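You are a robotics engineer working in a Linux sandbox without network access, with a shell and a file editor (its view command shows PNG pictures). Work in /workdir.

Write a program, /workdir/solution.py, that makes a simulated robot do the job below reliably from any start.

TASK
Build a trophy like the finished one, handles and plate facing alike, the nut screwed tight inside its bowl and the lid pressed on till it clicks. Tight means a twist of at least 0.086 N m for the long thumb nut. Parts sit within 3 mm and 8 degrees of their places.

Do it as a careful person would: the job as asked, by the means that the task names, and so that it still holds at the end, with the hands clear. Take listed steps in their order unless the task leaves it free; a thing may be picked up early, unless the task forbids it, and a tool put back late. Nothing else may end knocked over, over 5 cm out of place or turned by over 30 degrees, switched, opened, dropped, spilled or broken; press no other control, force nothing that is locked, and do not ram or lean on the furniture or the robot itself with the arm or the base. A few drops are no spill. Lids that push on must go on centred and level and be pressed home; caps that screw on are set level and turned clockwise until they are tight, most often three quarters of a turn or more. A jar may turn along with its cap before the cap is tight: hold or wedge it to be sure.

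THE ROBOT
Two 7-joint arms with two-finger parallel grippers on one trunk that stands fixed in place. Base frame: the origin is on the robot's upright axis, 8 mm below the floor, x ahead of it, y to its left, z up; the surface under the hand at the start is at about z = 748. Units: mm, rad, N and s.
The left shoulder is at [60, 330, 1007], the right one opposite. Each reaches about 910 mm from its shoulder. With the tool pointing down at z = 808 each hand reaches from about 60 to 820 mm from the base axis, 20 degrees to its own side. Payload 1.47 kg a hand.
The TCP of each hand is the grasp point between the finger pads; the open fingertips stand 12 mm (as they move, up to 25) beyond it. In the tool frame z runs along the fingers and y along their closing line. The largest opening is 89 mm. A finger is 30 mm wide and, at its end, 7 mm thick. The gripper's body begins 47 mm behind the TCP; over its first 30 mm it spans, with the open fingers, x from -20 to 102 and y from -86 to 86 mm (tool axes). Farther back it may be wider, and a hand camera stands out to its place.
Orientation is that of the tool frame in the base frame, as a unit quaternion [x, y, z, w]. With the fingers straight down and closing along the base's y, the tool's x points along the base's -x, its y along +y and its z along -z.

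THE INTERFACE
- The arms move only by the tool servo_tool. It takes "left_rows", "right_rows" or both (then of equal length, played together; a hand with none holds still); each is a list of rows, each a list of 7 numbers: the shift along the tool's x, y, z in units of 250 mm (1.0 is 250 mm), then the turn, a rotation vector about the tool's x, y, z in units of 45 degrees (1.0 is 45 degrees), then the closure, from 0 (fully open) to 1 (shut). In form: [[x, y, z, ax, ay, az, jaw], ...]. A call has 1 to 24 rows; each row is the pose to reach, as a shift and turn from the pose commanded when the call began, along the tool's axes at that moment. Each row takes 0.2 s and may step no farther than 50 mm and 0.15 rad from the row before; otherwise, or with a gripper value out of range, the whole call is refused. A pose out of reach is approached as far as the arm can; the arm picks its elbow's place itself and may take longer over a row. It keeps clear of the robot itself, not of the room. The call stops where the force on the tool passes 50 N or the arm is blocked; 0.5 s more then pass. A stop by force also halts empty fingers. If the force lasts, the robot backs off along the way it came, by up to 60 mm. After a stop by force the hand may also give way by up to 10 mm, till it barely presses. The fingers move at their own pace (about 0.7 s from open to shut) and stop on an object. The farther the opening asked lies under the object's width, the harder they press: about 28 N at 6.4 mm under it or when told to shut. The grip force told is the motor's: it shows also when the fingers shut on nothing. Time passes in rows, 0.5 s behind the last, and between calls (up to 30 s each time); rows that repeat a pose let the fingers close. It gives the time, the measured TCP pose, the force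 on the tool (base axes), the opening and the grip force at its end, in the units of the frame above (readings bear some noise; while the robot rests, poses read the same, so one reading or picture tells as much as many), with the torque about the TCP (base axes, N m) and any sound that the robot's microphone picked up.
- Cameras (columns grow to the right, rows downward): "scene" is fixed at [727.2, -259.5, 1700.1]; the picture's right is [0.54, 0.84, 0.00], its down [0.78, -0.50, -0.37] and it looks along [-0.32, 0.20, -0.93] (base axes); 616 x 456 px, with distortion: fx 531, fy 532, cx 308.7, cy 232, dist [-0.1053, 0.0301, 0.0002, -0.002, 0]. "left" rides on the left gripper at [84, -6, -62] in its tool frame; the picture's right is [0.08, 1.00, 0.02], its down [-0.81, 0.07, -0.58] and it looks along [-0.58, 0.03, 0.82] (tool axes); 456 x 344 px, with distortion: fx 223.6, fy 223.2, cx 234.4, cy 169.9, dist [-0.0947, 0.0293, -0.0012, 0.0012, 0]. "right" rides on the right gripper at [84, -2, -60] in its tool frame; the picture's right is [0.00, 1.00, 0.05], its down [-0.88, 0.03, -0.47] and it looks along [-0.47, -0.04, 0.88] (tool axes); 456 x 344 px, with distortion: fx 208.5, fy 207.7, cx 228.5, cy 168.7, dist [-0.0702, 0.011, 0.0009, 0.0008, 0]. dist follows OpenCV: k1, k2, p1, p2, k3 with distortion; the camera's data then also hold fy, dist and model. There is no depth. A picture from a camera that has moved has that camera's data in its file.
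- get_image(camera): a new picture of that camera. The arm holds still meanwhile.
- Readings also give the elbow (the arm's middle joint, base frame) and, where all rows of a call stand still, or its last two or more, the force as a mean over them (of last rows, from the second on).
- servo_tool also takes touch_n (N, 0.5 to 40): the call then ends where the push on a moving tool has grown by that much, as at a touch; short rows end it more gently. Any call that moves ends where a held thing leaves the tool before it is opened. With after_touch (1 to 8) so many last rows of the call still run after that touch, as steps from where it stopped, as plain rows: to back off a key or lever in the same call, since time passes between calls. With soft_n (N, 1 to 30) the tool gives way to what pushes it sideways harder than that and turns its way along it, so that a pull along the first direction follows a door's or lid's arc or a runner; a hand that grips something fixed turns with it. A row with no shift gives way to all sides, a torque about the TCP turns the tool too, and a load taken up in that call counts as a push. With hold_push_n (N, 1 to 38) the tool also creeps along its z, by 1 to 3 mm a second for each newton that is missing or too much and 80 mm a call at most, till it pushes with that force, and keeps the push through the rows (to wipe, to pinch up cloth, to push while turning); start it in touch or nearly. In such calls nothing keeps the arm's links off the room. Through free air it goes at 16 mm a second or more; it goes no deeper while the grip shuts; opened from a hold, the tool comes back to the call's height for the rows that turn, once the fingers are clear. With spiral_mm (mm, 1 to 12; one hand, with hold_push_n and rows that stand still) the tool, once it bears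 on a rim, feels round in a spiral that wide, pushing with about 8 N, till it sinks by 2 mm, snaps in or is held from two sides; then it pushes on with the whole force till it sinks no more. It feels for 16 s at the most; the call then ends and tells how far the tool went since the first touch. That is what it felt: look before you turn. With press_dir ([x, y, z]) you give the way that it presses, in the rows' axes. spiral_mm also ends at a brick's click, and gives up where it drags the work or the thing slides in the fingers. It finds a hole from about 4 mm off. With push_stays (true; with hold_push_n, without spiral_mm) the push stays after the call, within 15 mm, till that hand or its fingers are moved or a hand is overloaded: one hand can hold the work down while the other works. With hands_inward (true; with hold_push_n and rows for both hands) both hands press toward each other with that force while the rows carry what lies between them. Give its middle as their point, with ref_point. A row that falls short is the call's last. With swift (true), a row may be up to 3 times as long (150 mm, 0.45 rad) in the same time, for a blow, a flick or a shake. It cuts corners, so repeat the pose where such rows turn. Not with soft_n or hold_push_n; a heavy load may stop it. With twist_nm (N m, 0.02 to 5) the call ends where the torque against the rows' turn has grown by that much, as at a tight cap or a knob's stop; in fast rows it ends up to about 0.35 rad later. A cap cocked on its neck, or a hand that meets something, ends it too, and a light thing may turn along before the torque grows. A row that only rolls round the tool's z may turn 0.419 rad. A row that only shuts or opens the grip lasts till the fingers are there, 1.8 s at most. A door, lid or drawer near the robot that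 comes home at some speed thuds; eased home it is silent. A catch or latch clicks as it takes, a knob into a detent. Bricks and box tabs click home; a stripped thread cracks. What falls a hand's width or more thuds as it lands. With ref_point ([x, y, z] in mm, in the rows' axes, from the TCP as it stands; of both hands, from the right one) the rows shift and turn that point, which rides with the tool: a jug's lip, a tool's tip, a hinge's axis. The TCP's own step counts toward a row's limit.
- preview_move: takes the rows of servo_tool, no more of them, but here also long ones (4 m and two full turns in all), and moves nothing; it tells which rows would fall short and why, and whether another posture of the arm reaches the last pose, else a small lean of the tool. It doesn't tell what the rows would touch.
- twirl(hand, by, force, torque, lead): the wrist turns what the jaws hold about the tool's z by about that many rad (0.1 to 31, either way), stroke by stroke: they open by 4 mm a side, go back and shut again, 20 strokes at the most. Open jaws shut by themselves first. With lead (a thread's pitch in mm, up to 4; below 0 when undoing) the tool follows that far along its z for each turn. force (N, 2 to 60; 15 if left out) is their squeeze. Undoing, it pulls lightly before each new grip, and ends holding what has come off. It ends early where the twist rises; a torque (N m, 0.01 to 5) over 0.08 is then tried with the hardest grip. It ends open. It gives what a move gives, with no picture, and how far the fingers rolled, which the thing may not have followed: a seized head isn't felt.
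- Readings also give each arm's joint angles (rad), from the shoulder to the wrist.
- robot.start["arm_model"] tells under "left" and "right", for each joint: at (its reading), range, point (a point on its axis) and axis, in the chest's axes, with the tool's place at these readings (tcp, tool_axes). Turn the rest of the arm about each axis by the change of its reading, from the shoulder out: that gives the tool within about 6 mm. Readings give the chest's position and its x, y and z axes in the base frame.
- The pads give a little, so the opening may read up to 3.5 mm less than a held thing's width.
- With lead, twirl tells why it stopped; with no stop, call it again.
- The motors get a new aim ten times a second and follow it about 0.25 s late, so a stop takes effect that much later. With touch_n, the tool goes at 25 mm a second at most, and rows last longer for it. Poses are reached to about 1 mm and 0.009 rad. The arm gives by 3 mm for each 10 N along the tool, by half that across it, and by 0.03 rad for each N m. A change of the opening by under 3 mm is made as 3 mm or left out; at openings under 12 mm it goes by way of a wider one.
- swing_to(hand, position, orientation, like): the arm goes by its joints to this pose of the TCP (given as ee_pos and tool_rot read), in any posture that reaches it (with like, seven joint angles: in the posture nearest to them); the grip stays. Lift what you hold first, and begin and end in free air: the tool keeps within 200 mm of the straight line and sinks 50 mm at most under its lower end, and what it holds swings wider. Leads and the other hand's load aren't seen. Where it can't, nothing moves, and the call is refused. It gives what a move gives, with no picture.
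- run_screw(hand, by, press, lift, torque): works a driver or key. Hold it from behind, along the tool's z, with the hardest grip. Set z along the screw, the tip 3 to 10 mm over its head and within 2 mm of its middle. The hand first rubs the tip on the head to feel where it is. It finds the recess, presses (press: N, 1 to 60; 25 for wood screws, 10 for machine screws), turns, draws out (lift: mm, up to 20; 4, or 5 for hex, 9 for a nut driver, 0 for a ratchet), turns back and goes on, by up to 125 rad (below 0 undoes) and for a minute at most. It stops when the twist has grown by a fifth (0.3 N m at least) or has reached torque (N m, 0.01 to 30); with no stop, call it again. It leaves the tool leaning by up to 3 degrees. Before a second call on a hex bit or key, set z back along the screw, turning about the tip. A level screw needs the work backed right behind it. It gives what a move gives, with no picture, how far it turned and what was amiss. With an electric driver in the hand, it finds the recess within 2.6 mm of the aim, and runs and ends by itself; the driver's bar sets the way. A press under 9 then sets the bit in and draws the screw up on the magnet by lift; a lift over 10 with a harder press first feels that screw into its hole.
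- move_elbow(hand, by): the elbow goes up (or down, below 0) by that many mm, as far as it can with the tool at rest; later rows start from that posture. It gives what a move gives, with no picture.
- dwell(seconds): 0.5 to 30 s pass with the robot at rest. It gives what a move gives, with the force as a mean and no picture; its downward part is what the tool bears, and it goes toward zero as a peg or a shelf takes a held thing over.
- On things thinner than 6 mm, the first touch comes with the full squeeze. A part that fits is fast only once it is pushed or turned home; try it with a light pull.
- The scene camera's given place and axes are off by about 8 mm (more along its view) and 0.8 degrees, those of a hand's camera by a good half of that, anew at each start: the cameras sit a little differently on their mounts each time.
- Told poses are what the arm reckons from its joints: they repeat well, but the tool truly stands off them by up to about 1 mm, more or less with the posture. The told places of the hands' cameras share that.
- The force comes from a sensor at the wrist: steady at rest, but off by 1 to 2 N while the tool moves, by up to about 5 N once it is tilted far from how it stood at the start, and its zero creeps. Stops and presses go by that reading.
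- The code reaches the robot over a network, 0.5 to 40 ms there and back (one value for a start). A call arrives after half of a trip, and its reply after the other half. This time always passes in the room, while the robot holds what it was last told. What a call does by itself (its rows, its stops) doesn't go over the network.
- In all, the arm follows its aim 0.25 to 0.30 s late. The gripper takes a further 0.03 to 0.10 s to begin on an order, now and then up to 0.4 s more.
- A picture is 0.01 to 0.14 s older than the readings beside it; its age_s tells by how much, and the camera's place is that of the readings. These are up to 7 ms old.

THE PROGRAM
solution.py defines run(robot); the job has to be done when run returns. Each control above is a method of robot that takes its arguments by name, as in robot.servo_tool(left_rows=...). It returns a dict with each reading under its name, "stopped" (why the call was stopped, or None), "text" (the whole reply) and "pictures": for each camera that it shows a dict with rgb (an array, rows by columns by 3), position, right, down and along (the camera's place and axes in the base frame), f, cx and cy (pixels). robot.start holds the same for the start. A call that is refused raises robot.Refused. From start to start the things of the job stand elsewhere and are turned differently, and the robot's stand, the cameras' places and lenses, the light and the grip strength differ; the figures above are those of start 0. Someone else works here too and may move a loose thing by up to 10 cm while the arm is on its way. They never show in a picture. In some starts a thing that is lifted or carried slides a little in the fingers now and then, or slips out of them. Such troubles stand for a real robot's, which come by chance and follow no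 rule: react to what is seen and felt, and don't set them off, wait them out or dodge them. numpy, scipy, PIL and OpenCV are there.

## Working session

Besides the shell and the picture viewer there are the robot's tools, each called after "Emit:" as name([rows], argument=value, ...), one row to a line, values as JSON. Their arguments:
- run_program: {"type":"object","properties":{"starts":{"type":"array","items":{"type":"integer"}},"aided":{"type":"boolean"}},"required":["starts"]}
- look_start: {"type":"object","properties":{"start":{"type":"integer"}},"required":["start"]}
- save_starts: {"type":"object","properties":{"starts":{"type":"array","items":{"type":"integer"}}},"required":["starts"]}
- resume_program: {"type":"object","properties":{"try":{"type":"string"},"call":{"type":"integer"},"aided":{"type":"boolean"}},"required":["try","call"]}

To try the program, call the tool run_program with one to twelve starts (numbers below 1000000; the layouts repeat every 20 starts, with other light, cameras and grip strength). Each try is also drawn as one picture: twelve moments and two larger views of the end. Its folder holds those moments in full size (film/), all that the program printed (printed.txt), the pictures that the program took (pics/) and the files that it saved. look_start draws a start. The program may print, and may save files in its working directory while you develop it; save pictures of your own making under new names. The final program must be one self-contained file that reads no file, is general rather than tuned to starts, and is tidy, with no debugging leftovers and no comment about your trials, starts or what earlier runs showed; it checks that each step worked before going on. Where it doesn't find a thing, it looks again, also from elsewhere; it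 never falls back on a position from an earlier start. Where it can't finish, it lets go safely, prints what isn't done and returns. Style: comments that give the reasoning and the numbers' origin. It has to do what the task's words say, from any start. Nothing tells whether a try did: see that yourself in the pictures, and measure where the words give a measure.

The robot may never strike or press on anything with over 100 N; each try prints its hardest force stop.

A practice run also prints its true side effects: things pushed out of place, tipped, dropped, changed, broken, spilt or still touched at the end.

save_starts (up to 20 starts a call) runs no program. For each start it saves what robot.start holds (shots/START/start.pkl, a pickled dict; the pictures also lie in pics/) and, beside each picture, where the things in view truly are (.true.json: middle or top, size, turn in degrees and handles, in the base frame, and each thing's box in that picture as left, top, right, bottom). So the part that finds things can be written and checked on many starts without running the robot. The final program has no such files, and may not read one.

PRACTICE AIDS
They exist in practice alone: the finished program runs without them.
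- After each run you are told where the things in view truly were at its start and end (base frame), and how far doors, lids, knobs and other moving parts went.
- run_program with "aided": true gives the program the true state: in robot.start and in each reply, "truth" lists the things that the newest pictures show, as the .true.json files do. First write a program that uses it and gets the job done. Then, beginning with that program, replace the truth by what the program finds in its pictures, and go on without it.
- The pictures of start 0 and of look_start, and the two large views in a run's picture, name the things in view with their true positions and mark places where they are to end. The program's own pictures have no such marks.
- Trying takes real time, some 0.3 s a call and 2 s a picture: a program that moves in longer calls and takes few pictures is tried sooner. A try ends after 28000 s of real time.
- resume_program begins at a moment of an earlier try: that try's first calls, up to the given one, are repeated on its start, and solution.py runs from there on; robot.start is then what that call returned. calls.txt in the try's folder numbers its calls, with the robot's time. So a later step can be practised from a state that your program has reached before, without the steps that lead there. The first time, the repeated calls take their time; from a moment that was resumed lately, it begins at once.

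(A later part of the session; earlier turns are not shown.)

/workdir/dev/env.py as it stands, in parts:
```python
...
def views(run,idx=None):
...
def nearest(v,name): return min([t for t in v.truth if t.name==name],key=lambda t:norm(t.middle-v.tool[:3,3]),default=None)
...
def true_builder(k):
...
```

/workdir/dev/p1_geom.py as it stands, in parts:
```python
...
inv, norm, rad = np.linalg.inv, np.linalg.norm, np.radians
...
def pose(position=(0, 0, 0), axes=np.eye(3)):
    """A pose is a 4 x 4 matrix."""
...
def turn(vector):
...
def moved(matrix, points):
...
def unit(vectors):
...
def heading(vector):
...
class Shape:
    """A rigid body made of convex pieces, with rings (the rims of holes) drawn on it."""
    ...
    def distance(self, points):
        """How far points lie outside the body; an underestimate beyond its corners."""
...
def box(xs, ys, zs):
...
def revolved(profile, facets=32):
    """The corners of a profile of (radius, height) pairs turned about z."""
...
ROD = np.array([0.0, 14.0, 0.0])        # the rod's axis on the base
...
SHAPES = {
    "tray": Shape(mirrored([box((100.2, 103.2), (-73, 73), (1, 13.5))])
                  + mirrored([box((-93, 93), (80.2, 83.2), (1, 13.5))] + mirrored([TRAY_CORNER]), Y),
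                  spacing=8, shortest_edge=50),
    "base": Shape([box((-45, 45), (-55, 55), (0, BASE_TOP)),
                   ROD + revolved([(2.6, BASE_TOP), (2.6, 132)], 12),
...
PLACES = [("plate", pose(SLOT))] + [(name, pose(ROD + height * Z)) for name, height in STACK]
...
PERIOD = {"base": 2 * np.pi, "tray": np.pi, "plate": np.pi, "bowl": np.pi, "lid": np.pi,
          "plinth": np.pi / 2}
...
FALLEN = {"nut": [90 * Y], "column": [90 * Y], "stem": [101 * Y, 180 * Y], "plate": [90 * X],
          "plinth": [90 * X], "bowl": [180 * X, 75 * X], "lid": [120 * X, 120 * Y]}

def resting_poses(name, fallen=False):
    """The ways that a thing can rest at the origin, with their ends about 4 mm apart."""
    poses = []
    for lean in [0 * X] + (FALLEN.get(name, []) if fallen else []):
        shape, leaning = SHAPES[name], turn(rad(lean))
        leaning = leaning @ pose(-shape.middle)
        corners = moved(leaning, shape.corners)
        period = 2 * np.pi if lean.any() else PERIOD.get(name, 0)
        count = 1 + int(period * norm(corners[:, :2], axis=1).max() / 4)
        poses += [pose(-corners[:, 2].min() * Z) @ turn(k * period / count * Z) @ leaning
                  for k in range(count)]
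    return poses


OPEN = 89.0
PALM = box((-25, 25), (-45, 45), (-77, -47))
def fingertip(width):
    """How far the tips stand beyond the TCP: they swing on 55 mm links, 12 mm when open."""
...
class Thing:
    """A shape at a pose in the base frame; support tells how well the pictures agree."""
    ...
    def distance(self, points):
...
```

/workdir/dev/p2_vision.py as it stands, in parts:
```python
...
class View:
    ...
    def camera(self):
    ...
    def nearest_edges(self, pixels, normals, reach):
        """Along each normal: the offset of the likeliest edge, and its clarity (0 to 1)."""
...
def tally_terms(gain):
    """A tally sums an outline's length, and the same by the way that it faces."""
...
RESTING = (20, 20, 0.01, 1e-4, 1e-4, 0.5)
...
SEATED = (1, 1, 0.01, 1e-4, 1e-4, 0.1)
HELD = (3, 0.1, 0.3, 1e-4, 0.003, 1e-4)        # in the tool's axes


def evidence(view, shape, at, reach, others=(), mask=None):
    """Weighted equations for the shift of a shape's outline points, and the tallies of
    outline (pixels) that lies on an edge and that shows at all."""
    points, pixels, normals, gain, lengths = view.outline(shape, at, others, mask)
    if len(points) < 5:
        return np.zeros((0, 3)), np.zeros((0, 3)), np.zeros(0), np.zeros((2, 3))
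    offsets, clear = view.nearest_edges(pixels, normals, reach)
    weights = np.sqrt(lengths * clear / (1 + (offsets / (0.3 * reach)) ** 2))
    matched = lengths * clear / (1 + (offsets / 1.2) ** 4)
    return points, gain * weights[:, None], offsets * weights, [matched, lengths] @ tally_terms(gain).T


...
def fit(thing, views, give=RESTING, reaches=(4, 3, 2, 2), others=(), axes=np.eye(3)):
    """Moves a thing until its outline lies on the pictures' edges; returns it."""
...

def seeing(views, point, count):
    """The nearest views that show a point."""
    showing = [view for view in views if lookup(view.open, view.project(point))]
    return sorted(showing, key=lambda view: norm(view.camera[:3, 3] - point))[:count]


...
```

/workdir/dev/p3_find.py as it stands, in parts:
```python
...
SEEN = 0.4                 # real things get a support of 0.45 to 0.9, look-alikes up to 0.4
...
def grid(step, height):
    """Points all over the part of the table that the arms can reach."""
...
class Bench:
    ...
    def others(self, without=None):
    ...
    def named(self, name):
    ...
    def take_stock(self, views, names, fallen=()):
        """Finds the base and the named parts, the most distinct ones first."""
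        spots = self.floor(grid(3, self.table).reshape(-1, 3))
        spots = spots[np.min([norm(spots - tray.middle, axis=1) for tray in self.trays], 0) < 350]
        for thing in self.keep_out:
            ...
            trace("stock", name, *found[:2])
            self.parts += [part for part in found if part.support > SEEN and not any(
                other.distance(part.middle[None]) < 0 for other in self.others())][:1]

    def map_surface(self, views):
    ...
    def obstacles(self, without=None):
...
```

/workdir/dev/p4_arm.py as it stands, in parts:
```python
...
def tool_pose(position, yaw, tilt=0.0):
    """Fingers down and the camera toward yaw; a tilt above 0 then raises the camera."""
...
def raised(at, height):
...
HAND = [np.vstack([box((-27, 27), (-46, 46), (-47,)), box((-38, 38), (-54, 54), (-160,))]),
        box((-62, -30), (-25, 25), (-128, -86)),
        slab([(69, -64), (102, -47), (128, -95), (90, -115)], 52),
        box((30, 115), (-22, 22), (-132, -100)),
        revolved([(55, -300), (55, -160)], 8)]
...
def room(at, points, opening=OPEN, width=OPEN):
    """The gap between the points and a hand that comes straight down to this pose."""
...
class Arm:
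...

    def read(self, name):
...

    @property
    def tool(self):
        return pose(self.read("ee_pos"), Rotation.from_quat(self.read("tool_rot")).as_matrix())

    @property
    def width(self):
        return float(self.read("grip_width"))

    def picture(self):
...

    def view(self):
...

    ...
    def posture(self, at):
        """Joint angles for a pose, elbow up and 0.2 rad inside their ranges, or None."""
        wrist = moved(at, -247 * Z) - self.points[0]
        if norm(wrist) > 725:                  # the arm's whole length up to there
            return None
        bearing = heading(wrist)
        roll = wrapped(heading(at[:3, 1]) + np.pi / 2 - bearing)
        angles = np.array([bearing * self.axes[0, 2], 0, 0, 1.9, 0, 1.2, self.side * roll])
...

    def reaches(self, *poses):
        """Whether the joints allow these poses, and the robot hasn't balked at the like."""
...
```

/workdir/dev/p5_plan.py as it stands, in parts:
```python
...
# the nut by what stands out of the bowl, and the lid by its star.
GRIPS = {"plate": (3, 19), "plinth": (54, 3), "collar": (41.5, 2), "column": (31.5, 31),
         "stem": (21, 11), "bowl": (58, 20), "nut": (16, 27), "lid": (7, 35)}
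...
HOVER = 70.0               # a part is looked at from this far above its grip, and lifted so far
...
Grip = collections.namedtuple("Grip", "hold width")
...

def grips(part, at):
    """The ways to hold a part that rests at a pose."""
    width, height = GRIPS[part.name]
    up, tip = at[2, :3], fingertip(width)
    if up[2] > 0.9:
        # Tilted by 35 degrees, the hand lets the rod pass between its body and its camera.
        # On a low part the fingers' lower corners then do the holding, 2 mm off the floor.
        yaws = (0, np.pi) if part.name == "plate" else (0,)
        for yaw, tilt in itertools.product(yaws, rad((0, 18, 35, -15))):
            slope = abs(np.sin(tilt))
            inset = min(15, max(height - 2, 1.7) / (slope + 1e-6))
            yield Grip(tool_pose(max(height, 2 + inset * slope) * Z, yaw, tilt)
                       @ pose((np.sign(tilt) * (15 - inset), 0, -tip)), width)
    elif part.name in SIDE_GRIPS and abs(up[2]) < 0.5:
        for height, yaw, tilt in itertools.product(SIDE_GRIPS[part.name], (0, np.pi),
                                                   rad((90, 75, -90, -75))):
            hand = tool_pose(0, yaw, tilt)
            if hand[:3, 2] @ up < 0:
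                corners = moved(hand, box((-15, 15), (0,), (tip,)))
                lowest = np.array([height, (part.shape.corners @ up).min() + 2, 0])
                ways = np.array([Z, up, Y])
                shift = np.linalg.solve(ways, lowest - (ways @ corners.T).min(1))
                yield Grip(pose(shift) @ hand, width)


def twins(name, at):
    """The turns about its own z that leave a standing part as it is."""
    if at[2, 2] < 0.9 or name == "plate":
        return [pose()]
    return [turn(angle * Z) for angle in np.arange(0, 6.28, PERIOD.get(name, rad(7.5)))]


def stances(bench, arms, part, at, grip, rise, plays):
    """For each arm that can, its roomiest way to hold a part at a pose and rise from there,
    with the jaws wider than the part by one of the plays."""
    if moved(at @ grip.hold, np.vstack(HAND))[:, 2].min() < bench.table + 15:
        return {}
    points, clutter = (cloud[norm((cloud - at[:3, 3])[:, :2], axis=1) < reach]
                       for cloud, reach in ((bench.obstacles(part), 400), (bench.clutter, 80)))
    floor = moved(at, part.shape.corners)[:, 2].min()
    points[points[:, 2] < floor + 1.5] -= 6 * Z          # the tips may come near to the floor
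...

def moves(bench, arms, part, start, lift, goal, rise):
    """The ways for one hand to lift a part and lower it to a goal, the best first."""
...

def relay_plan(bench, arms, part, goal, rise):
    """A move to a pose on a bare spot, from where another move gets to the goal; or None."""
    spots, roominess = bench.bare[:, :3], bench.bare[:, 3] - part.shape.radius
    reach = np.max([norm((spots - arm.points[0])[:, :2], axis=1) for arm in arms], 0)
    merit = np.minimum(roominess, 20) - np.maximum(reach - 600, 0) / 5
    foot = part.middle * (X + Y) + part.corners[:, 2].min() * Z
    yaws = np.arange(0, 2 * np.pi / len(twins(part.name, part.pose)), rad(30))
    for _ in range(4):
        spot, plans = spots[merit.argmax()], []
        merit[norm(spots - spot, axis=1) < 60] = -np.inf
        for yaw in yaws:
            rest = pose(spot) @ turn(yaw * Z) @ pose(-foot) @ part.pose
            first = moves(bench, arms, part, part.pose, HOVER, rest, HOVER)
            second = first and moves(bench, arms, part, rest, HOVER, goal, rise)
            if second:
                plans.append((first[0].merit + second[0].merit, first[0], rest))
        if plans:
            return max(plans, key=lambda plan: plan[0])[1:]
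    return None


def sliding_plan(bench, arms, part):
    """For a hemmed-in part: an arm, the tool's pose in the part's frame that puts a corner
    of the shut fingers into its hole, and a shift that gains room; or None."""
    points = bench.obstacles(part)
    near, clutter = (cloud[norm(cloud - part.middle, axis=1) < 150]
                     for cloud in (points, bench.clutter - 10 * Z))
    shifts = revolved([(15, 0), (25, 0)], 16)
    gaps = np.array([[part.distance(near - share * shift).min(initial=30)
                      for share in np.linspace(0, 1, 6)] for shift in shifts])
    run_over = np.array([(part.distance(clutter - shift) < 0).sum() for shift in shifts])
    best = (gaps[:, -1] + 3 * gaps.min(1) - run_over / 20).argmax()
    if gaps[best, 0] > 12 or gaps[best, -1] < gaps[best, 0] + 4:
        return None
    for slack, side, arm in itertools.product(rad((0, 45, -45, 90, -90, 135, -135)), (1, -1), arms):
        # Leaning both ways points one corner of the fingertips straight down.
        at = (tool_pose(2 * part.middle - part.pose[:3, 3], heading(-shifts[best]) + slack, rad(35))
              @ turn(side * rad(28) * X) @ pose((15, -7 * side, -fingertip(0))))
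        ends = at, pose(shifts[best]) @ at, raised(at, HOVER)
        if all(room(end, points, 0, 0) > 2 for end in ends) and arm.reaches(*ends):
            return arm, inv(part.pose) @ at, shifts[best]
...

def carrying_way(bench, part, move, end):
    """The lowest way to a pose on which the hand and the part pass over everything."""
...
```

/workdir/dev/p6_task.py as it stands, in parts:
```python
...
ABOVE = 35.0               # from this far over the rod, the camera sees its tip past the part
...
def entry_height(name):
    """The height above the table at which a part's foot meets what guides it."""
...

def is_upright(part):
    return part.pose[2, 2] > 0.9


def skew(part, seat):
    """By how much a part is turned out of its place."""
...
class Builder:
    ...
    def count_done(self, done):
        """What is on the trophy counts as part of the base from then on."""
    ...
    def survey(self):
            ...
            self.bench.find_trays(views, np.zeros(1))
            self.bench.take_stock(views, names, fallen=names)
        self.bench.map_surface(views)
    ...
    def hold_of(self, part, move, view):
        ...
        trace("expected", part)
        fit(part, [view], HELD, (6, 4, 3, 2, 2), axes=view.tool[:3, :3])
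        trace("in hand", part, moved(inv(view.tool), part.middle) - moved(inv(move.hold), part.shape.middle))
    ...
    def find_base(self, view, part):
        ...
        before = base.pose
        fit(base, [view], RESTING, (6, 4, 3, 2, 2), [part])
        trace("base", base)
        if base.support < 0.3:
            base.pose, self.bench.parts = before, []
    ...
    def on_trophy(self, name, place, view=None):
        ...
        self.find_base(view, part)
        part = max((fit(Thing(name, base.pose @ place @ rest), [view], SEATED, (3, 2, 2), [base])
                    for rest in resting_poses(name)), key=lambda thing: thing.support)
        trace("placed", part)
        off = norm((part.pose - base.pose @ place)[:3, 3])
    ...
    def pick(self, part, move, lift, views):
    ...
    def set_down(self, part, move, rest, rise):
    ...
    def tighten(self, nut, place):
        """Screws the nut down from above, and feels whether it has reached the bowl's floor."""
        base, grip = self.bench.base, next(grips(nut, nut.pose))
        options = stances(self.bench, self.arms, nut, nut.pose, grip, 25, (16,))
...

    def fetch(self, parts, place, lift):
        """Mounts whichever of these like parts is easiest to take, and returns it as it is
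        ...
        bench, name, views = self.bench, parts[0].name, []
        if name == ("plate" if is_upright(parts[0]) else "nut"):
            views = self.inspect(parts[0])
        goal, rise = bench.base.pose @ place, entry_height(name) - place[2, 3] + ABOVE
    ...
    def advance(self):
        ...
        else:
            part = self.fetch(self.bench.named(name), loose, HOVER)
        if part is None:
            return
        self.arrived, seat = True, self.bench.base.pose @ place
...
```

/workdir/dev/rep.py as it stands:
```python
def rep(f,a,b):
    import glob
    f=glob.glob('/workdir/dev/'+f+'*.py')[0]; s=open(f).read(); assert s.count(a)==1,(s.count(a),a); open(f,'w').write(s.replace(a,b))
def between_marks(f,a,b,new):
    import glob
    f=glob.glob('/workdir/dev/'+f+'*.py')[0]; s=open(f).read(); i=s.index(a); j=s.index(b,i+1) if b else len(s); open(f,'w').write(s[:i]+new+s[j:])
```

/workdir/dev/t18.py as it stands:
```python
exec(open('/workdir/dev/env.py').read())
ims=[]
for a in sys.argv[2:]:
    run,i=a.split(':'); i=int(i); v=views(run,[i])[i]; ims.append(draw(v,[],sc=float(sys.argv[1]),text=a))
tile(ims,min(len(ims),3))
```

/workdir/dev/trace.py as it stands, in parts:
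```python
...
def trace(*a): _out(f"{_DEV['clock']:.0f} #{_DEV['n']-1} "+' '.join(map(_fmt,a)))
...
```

View /workdir/runs/017_start52/film.png

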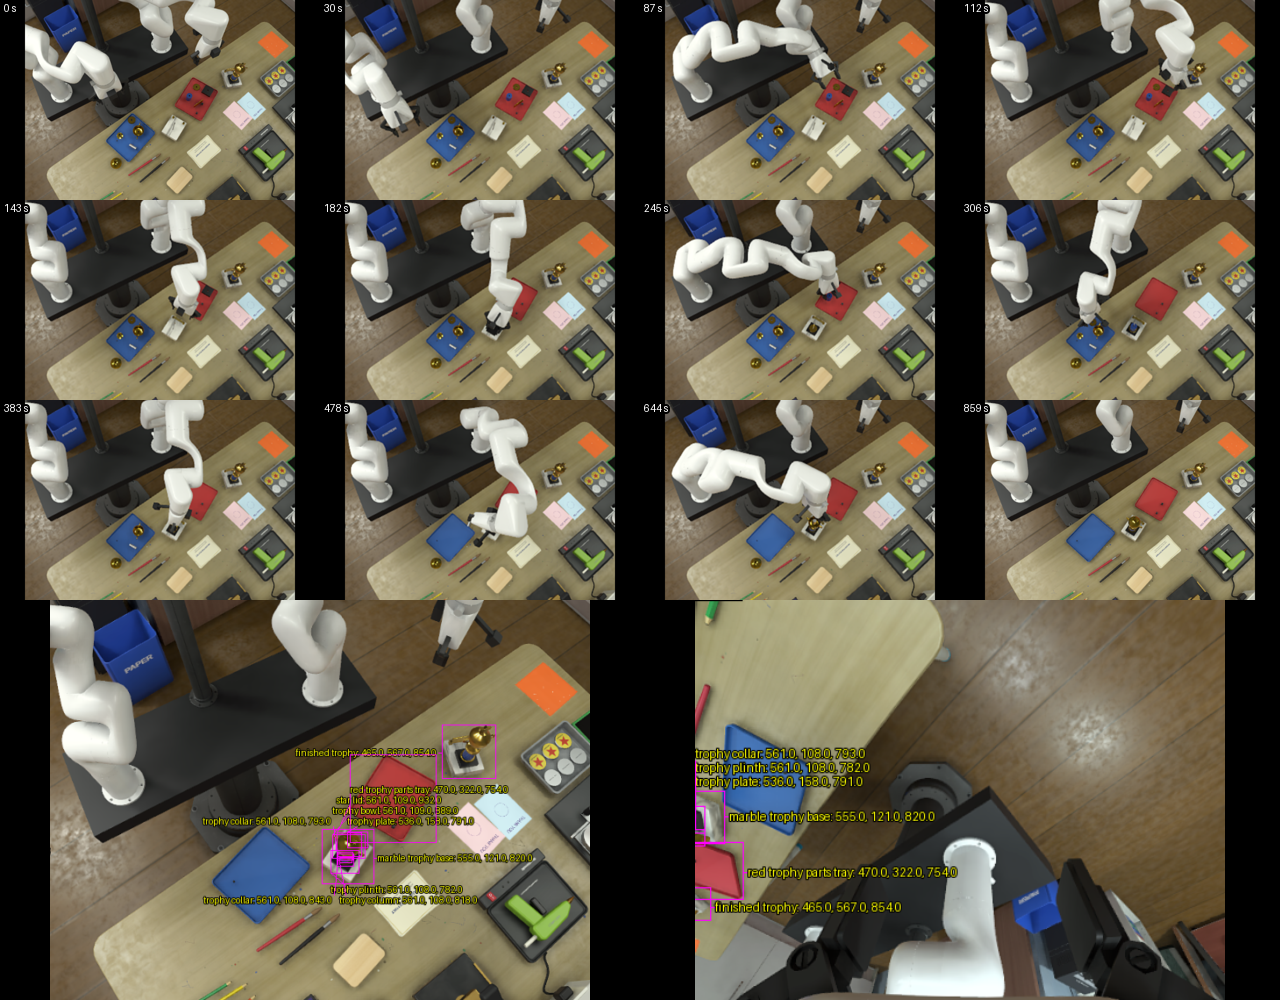

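```bash
cd /workdir
python3 - <<'EOF'
import sys; sys.path.insert(0,'/workdir/dev')
from rep import *
rep('p4','''        wrist = moved(at, -247 * Z) - self.points[0]
        if norm(wrist) > 725:                  # the arm's whole length up to there
            return None
        bearing = heading(wrist)
''','''        wrist, shoulder = moved(at, -247 * Z), self.points[0]
        # The arm is 725 mm long up to the wrist, which must also clear the other shoulder.
        if norm(wrist - shoulder) > 725 or norm(wrist[:2] - shoulder[:2] * (1, -1)) < 220:
            return None
        bearing = heading(wrist - shoulder)
''')
rep('p2','''    offsets, clear = view.nearest_edges(pixels, normals, reach)
    weights = np.sqrt(lengths * clear / (1 + (offsets / (0.3 * reach)) ** 2))
    matched = lengths * clear / (1 + (offsets / 1.2) ** 4)
    return points, gain * weights[:, None], offsets * weights, [matched, lengths] @ tally_terms(gain).T
''','''    zoom = max(1, np.median(norm(gain, axis=1)) / 1.7)   # close up, the shapes' own errors show
    offsets, clear = view.nearest_edges(pixels, normals, round(reach * zoom))
    weights = np.sqrt(lengths * clear / (1 + (offsets / (0.3 * reach * zoom)) ** 2)) / zoom
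    matched = lengths * clear / (1 + (offsets / (1.2 * zoom)) ** 4)
    tallies = [matched, lengths] @ tally_terms(gain).T
    return points, gain * weights[:, None], offsets * weights, tallies
''')
rep('p2','''HELD = (3, 0.1, 0.3, 1e-4, 0.003, 1e-4)        # in the tool's axes
''','''KNOWN = (0.15, 0.15, 0.01, 1e-4, 1e-4, 0.003)
HELD = (3, 0.1, 0.1, 1e-4, 0.003, 0.01)        # with y along the jaws' closing line
''')
rep('p2','''def seeing(''','''def fit_turned(name, at, views, give, others):
    """The best fit of an upright thing at a place, however it may be turned there."""
    return max((fit(Thing(name, at @ rest), views, give, (3, 2, 2), others)
                for rest in resting_poses(name)), key=lambda thing: thing.support)


def seeing(''')
rep('p3','''            self.parts += [part for part in found if part.support > SEEN and not any(
                other.distance(part.middle[None]) < 0 for other in self.others())][:1]
''','''            found = [part for part in found if part.support > SEEN and not any(
                other.distance(part.middle[None]) < 0 for other in self.others())]
            for part in found[:1]:
                if part.upright:                   # the search makes little of handles and star
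                    part = fit_turned(name, part.pose, seeing(views, part.middle, 8), RESTING,
                                      self.others())
                self.parts.append(part)
''')
rep('p1','''    @property
    def middle(self):''','''    @property
    def upright(self):
        return self.pose[2, 2] > 0.9

    @property
    def middle(self):''')
rep('p6','''def is_upright(part):
    return part.pose[2, 2] > 0.9


''','')
rep('p6','''        if name == ("plate" if is_upright(parts[0]) else "nut"):
''','''        if name == "plate" or (name == "nut" and not parts[0].upright):
''')
rep('p6','''        part = max((fit(Thing(name, base.pose @ place @ rest), [view], SEATED, (3, 2, 2), [base])
                    for rest in resting_poses(name)), key=lambda thing: thing.support)
''','''        part = fit_turned(name, base.pose @ place, [view], SEATED, [base])
''')
rep('p6',"fit(base, [view], RESTING, (6, 4, 3, 2, 2), [part])","fit(base, [view], KNOWN, (6, 4, 3, 2, 2), [part])")
rep('p6',"        if base.support < 0.3:","        if base.support < 0.25:")
rep('p6',"fit(part, [view], HELD, (6, 4, 3, 2, 2), axes=view.tool[:3, :3])","""closing, axis = view.tool[:3, 1], part.pose[:3, 2]
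        fit(part, [view], HELD, (6, 4, 3, 2, 2), axes=np.c_[np.cross(closing, axis), closing, axis])""")
rep('p6',"fallen=names)","fallen=names[:1])")
EOF
cat > dev/t20.py <<'EOF'
"replays in-hand and base fits: error of the part's foot against the rod"
exec(open('/workdir/dev/env.py').read())
from multiprocessing import Pool
cv2.setNumThreads(1)
def one(run):
    T=open(f'runs/{run}/trace.txt').read(); out=[]
    for m in re.finditer(r'#(\d+) expected <(\w+) \S+ \[([^\]]*)\] y(-?\d+) t0',T):
        i,n=int(m[1]),m[2]; v=views(run,[i])[i]; tb=nearest(v,'base'); tp=nearest(v,n)
        if tb is None or tp is None: continue
        k=[j for j,(a,_) in enumerate(PLACES) if a==n][-1 if 'placed <column' in T[:m.start()] else 0]
        b=list(re.finditer(r'<base \S+ \[([^\]]*)\] y(-?\d+)',T[:m.start()]))[-1]
        mk=lambda n,c,y:Thing(n,pose(np.array(c.split(),float))@turn(rad(float(y))*Z)@pose(-SHAPES[n].middle))
        part=mk(n,m[3],m[4]); base=mk('base',b[1],b[2]); base.shape=Shape(SHAPES['base'].pieces+[moved(p,x) for a,p in PLACES[:k] for x in SHAPES[a].pieces],spacing=3.5)
        e0=(part.middle-tp.middle)[:2]; rod=lambda b:moved(b.pose,PLACES[k][1][:3,3])[:2]; b0=rod(base)-rod(tb); P0,B0=part.pose,base.pose
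        closing, axis = v.tool[:3, 1], part.pose[:3, 2]
        fit(part, [v], HELD, (6, 4, 3, 2, 2), axes=np.c_[np.cross(closing, axis), closing, axis]); e1=(part.middle-tp.middle)[:2]
        fit(base,[v],KNOWN,(6,4,3,2,2),[part]); b1=rod(base)-rod(tb); s=base.support
        base.pose=B0; fit(base,[v],RESTING,(6,4,3,2,2),[part]); b2=rod(base)-rod(tb)
        out.append((n,norm(e0),norm(e1),norm(b0),norm(b1),norm(b2),norm(e0-b0),norm(e1-b1),norm(e1-b2),norm(e0-b1),s,part.support))
    return out
R=sum(Pool(2).map(one,sys.argv[1:]),[])
print('e0 e1 b0 b1 b2 | e0-b0 e1-b1 e1-b2 e0-b1 | supports')
for n in GRIPS:
    A=np.array([r[1:] for r in R if r[0]==n])
    if len(A): print(n.ljust(7),len(A),np.sqrt((A[:,:9]**2).mean(0)),A[:,9:].min(0))
EOF
export OMP_NUM_THREADS=1 OPENBLAS_NUM_THREADS=1; python3 dev/t20.py $(cd runs; ls -d 016_* 017_*)
```

```text
e0 e1 b0 b1 b2 | e0-b0 e1-b1 e1-b2 e0-b1 | supports
plate   15 [0.96 1.06 0.69 0.95 1.07 0.88 0.8  0.82 1.04] [0.63 0.47]
plinth  12 [1.03 0.81 1.23 1.07 1.07 1.19 0.97 0.81 0.97] [0.61 0.69]
collar  25 [1.15 1.05 0.88 0.86 0.97 1.37 0.98 1.05 1.26] [0.66 0.44]
column  12 [0.88 0.95 0.81 0.89 1.09 1.08 0.96 0.95 0.94] [0.71 0.72]
stem    11 [1.12 1.07 0.9  0.82 0.95 1.37 0.98 0.92 1.07] [0.66 0.52]
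bowl    11 [0.82 0.8  0.94 0.88 0.89 0.96 0.88 0.88 0.84] [0.63 0.45]
nut     21 [0.84 1.18 1.14 1.17 1.29 1.54 1.02 1.01 1.64] [0.22 0.38]
lid     9 [0.67 0.52 0.99 0.88 0.82 0.93 0.91 0.85 0.77] [0.61 0.61]
```

```bash
cd /workdir && python3 - <<'EOF'
import sys; sys.path.insert(0,'/workdir/dev')
from rep import *
rep('p6',"        if base.support < 0.25:","""        # A hand that lies level sees only the bowl, against the busy room.
        if base.support < (0.35 if view.tool[2, 2] < -0.4 else 0.15):""")
between_marks('p5','GRIPS = {','HOVER =','''GRIPS = {"plate": (3, 19), "plinth": (54, 3), "collar": (41.5, 0.8), "column": (31.5, 31),
         "stem": (21, 11), "bowl": (58, 20), "nut": (16, 27), "lid": (7, 35), "base": (6, 129)}
# The same for parts that lie, with a choice of heights. The plate is then held by its ends.
SIDE_GRIPS = {"nut": (16, (22, 5, -12)), "column": (31.5, (12,)), "stem": (22, (10,)),
              "plate": (61, (20,))}
''')
between_marks('p5','def grips(','def stances(','''def grips(part, at):
    """The ways to hold a part that rests at a pose."""
    up = at[2, :3]
    if up[2] > 0.9:
        return list(top_grips(part.name, *GRIPS[part.name]))
    if up[2] < -0.9 and part.name == "stem":             # its wide foot is uppermost
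        flipped = pose(2 * part.shape.middle) @ turn(np.pi * Y)
        return [Grip(flipped @ hold, width) for hold, width in top_grips("stem", 33, 12)]
    if abs(up[2]) < 0.5 and part.name in SIDE_GRIPS:
        return list(side_grips(part, up, *SIDE_GRIPS[part.name]))
    return []


def top_grips(name, width, height):
    """Tilted by 35 degrees, the hand lets the rod pass between its body and its camera.
    On a low part the fingers' lower corners then do the holding, just off the floor."""
    yaws = {"plate": (0, 180), "base": (0, 180)}.get(name, (0,))
    axis, corner = (ROD if name == "base" else 0), min(height, 2)
    for yaw, tilt in itertools.product(rad(yaws), rad((0, 18, 35, -15))):
        slope = abs(np.sin(tilt))
        inset = min(15, max(height - corner, 1.1) / (slope + 1e-6))
        yield Grip(tool_pose(axis + max(height, corner + inset * slope) * Z, yaw, tilt)
                   @ pose((np.sign(tilt) * (15 - inset), 0, -fingertip(width))), width)


def side_grips(part, up, width, heights):
    """Grips on a lying part that the hand can keep as it stands the part up."""
    across, floor = unit(np.cross(Z, up)), (part.shape.corners @ up).min()
    ways, tips = np.array([Z, up, across]), box((-15, 15), (0,), (fingertip(width),))
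    for height, side, tilt in itertools.product(heights, (1, -1), rad((90, 75, 55, 40))):
        hand = tool_pose(0, heading(-side * up), side * tilt)
        lowest = np.array([height, floor + (0.6 if part.name == "plate" else 2), 0])
        shift = np.linalg.solve(ways, lowest - (ways @ moved(hand, tips).T).min(1))
        yield Grip(pose(shift) @ hand, width)
    if part.name in ("nut", "column"):
        # Hemmed in, it can still be lifted out by its ends, which stand above a tray's rim.
        length = 2 * part.shape.middle[2]
        for side, aside in itertools.product((1, -1), (0, 9, -9)):
            position = part.shape.middle + (floor + 11.5 + fingertip(length)) * up + aside * across
            yield Grip(pose(position, np.c_[-side * across, side * Z, -up]), length)


def twins(name, at):
    """The turns about its own z that leave a standing part as it is."""
    if abs(at[2, 2]) < 0.9 or name == "plate":
        return [pose()]
    return [turn(angle * Z) for angle in np.arange(0, 6.28, PERIOD.get(name, rad(7.5)))]


''')
between_marks('p5','def relay_plan(','def carrying_way(','''def relay_plan(bench, arms, part, goal, rise):
    """A move to a pose on a bare spot, from where another move gets to the goal; or None.
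    The part lies there as it does now, or else as the first other way of resting allows."""
    spots, roominess = bench.bare[:, :3], bench.bare[:, 3] - part.shape.radius
    reach = np.max([norm((spots - arm.points[0])[:, :2], axis=1) for arm in arms], 0)
    merit = np.minimum(roominess, 20) - np.maximum(reach - 600, 0) / 5
    other = turn(rad(FALLEN[part.name][0])) if part.pose[2, 2] < -0.9 else pose()
    for _ in range(4):
        spot = spots[merit.argmax()]
        merit[norm(spots - spot, axis=1) < 60] = -np.inf
        for lean in (part.pose, other)[:2 - part.upright]:
            plans = []
            for yaw in np.arange(0, 2 * np.pi / len(twins(part.name, lean)), rad(45)):
                rest = pose(spot) @ turn(yaw * Z) @ grounded(part.shape, lean)
                first = moves(bench, arms, part, part.pose, HOVER, rest, HOVER)
                second = first and moves(bench, arms, part, rest, HOVER, goal, rise)
                if second:
                    plans.append((first[0].merit + second[0].merit, first[0], rest))
            if plans:
                return max(plans, key=lambda plan: plan[0])[1:]
    return None


def roomiest_shift(bench, thing, shifts):
    """The shift along the floor that leaves a thing most room, and the gaps on the way."""
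    points, clutter = (cloud[norm(cloud - thing.pose[:3, 3], axis=1) < 160]
                       for cloud in (bench.obstacles(thing), bench.clutter - 10 * Z))
    gaps = np.array([[thing.distance(points - share * shift).min(initial=30)
                      for share in np.linspace(0, 1, 6)] for shift in shifts])
    run_over = np.array([(thing.distance(clutter - shift) < 0).sum() for shift in shifts])
    best = (gaps[:, -1] + 3 * gaps.min(1) - run_over / 20).argmax()
    return shifts[best], gaps[best]


def sliding_plan(bench, arms, part):
    """For a hemmed-in part: an arm, the tool's pose in the part's frame that puts a corner
    of the shut fingers into its hole, and a shift that gains room; or None."""
    shift, gaps = roomiest_shift(bench, part, revolved([(15, 0), (25, 0)], 16))
    if gaps[0] > 12 or gaps[-1] < gaps[0] + 4:
        return None
    points = bench.obstacles(part)
    for slack, side, arm in itertools.product(rad((0, 45, -45, 90, -90, 135, -135)), (1, -1), arms):
        # Leaning both ways points one corner of the fingertips straight down.
        at = (tool_pose(2 * part.middle - part.pose[:3, 3], heading(-shift) + slack, rad(35))
              @ turn(side * rad(28) * X) @ pose((15, -7 * side, -fingertip(0))))
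        ends = at, pose(shift) @ at, raised(at, HOVER)
        if all(room(end, points, 0, 0) > 2 for end in ends) and arm.reaches(*ends):
            return arm, inv(part.pose) @ at, shift
    return None


''')
between_marks('p1','def resting_poses','OPEN = 89','''def grounded(shape, lean):
    """A shape's pose when it is turned like lean and rests with its middle over the origin."""
    leaning = pose(axes=lean[:3, :3]) @ pose(-shape.middle)
    return pose(-moved(leaning, shape.corners)[:, 2].min() * Z) @ leaning


def resting_poses(name, fallen=False):
    """The ways that a thing can rest at the origin, with their ends about 4 mm apart."""
    poses = []
    for lean in [0 * X] + (FALLEN.get(name, []) if fallen else []):
        rest = grounded(SHAPES[name], turn(rad(lean)))
        period = 2 * np.pi if 0 < norm(lean) < 180 else PERIOD.get(name, 0)
        count = 1 + int(period * norm(moved(rest, SHAPES[name].corners)[:, :2], axis=1).max() / 4)
        poses += [turn(k * period / count * Z) @ rest for k in range(count)]
    return poses


''')
rep('p6',"next(grips(nut, nut.pose))","grips(nut, nut.pose)[0]")
rep('p6','''    def fetch(''','''    def bring_base_near(self):
        """Where no hand would get over the finished top with 10 mm to spare, lifts the base
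        by its rod and sets it down 35 mm nearer."""
        base = self.bench.base
        top = moved(base.pose, ROD + 220 * Z)
        arm = min(self.arms, key=lambda arm: norm(arm.points[0] - top))
        inward = unit((arm.points[0] - top) * (X + Y))
        if arm.posture(tool_pose(top - 10 * inward, heading(-inward))) is None:
            shifts = revolved([(35, 0)], 24)
            shift, gaps = roomiest_shift(self.bench, base, shifts[shifts @ inward > 22])
            rest = pose(shift) @ base.pose
            trace("NEARER", shift, gaps)
            for move in moves(self.bench, [arm], base, base.pose, 30, rest, 30)[:int(gaps[-1] > 2)]:
                self.pick(base, move, 30, [])
                self.set_down(base, move, rest, 30)

    def fetch(''')
rep('p6','''        else:
            part = self.fetch(self.bench.named(name), loose, HOVER)
''','''        else:
            self.bring_base_near()
            part = self.fetch(self.bench.named(name), loose, HOVER)
''')
EOF
cat > dev/t21.py <<'EOF'
"planner on fallen parts"
exec(open('/workdir/dev/env.py').read())
from multiprocessing import Pool
def one(k):
    B=true_builder(k); b=B.bench; out=[]; rng=np.random.default_rng(k)
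    G=b.floor(grid(10,b.table).reshape(-1,3)); G=G[(G[:,0]>400)&(G[:,0]<680)]
    from scipy.spatial import cKDTree
    b.bare=np.c_[G,cKDTree(b.obstacles()[:,:2]).query(G[:,:2])[0]*(G[:,2]<b.table+1)]
    for j,(name,place) in enumerate(PLACES):
        B.count_done(j)
        if not b.named(name): continue
        part=b.named(name)[0]; home=part.middle; place=raised(place,6*(name=='nut'))
        goal,rise=b.base.pose@place,entry_height(name)-place[2,3]+ABOVE
        for lean in {'plate':[90*X,-90*X],'column':[90*Y],'stem':[101*Y,180*Y],'nut':[None]}.get(name,[]):
            if lean is not None: part.pose=pose(b.floor(home))@turn(rng.uniform(0,7)*Z)@grounded(part.shape,turn(rad(lean)))
            t0=time.time(); M=moves(b,B.arms,part,part.pose,HOVER,goal,rise)
            f=lambda m:f"{m.merit:.0f}/{np.degrees(np.arcsin(m.hold[2,0])):.0f}/w{m.width:.0f}"
            if M: s=f(M[0])
            else:
                p=relay_plan(b,B.arms,part,goal,rise); s='relay '+f(p[0])+f' z{p[1][2,2]:.1f}' if p else 'NONE'
            out.append(f"{name[:4]} {s} t{time.time()-t0:.0f}")
        b.parts.remove(part)
    return f'{k} '+' | '.join(out)
for o in Pool(2).imap(one,[0,2,3,7,9,12,13,17,18,19]): print(o,flush=True)
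EOF
export OMP_NUM_THREADS=1 OPENBLAS_NUM_THREADS=1; python3 dev/t21.py
```

```text
0 plat NONE t1 | plat NONE t2 | colu relay 15/0/w42 z0.0 t10 | stem NONE t1 | stem NONE t25 | nut 15/90/w16 t4
2 plat 9/90/w61 t0 | plat 15/90/w61 t0 | colu 20/90/w32 t1 | stem 19/-90/w22 t1 | stem NONE t55 | nut 15/90/w16 t4
3 plat NONE t1 | plat NONE t2 | colu 20/90/w32 t1 | stem 12/-90/w22 t0 | stem NONE t31 | nut 13/-90/w16 t3
7 plat NONE t1 | plat NONE t1 | colu 18/90/w32 t1 | stem 19/-90/w22 t1 | stem NONE t19 | nut 15/-90/w16 t4
9 plat NONE t2 | plat 12/-40/w61 t0 | colu 18/90/w32 t1 | stem 19/-90/w22 t0 | stem NONE t39 | nut 14/-90/w16 t3
12 plat relay 20/90/w61 z0.0 t1 | plat 13/-55/w61 t0 | colu 19/90/w32 t1 | stem 19/-75/w22 t1 | stem NONE t29 | nut relay 20/90/w16 z0.0 t31
13 plat NONE t1 | plat NONE t1 | colu 9/-40/w32 t1 | stem 18/-90/w22 t0 | stem NONE t27 | nut relay 16/0/w40 z0.0 t31
17 plat NONE t2 | plat 11/-55/w61 t0 | colu 20/90/w32 t1 | stem NONE t1 | stem NONE t48 | nut 11/-55/w16 t2
18 plat NONE t5 | plat relay 19/90/w61 z0.0 t1 | colu 19/-75/w32 t1 | stem 13/-90/w22 t0 | stem NONE t28 | nut 15/-90/w16 t3
19 plat NONE t2 | plat NONE t5 | colu 17/90/w32 t1 | stem 17/90/w22 t0 | stem NONE t23 | nut 5/-55/w16 t1
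```

```bash
cd /workdir && cat > dev/t22.py <<'EOF'
exec(open('/workdir/dev/env.py').read())
B=true_builder(2); b=B.bench
for name,lean,put in (('plate',90*X,0*X),('plate',-90*X,0*X),('stem',180*Y,101*Y)):
    part=b.named(name)[0]; part.pose=pose((620,50,b.table))@turn(1*Z)@grounded(part.shape,turn(rad(lean)))
    rest=pose((620,50,b.table))@turn(1*Z)@grounded(part.shape,turn(rad(put)))
    for g in grips(part,part.pose):
        low=lambda at:moved(at@g.hold,np.vstack(HAND))[:,2].min()-b.table
        tl=lambda at:np.degrees(np.arctan2((at@g.hold)[2,0],-(at@g.hold)[2,2]))
        goal=b.base.pose@PLACES[0][1]
        print(name,g.hold[:3,3],f'tilt {tl(part.pose):.0f} {tl(rest):.0f} low {low(part.pose):.0f} {low(rest):.0f} {low(goal):.0f}',[len(stances(b,B.arms,part,at,g,70,p)) for at,p in ((part.pose,(16,7)),(rest,(8,)),(goal,(8,)))])
EOF
python3 dev/t22.py
```

```text
plate [-0.   19.72 35.  ] tilt 0 90 low 68 -27 33 [2, 0, 1]
plate [-0.   22.9  39.83] tilt -15 75 low 43 2 62 [1, 0, 1]
plate [-0.   24.6  44.12] tilt -35 55 low 6 43 103 [0, 0, 0]
plate [-0.   23.85 45.44] tilt -50 40 low -23 64 124 [0, 0, 0]
plate [-0.   19.72 35.  ] tilt -0 -90 low 68 -93 -33 [1, 0, 0]
plate [-0.   22.9  39.83] tilt 15 -75 low 63 -59 1 [1, 0, 0]
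plate [-0.   24.6  44.12] tilt 35 -55 low 49 -12 48 [0, 0, 0]
plate [-0.   23.85 45.44] tilt 50 -40 low 33 16 76 [0, 0, 0]
plate [  0.   -19.72  35.  ] tilt -0 90 low 68 -27 33 [1, 0, 1]
plate [ -0.   -22.9   39.83] tilt -15 75 low 43 2 62 [0, 0, 2]
plate [ -0.   -24.6   44.12] tilt -35 55 low 6 43 103 [0, 0, 2]
plate [ -0.   -23.85  45.44] tilt -50 40 low -23 64 124 [0, 0, 2]
plate [  0.   -19.72  35.  ] tilt 0 -90 low 68 -93 -33 [2, 0, 0]
plate [  0.   -22.9   39.83] tilt 15 -75 low 63 -59 1 [2, 0, 0]
plate [  0.   -24.6   44.12] tilt 35 -55 low 49 -12 48 [0, 0, 2]
plate [  0.   -23.85  45.44] tilt 50 -40 low 33 16 76 [0, 0, 2]
stem [  0.     0.   -12.49] tilt 0 79 low 83 -26 -252 [2, 0, 0]
stem [  7.57   0.   -11.29] tilt 18 97 low 72 -80 -254 [2, 0, 0]
stem [14.04  0.   -8.06] tilt 35 114 low 55 -168 -225 [2, 0, 0]
stem [ -6.34   0.   -11.65] tilt -15 64 low 55 7 -256 [2, 0, 0]
```

```bash
cd /workdir && wc -l dev/p*.py dev/trace.py && cat dev/build.sh
```

```text
  297 dev/p1_geom.py
  269 dev/p2_vision.py
  185 dev/p3_find.py
  229 dev/p4_arm.py
  179 dev/p5_plan.py
  440 dev/p6_task.py
   35 dev/trace.py
 1634 total
#!/bin/sh
cd /workdir; cat dev/p[0-9]_*.py dev/trace.py > solution.py; python3 -c "import ast;ast.parse(open('solution.py').read())"
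```

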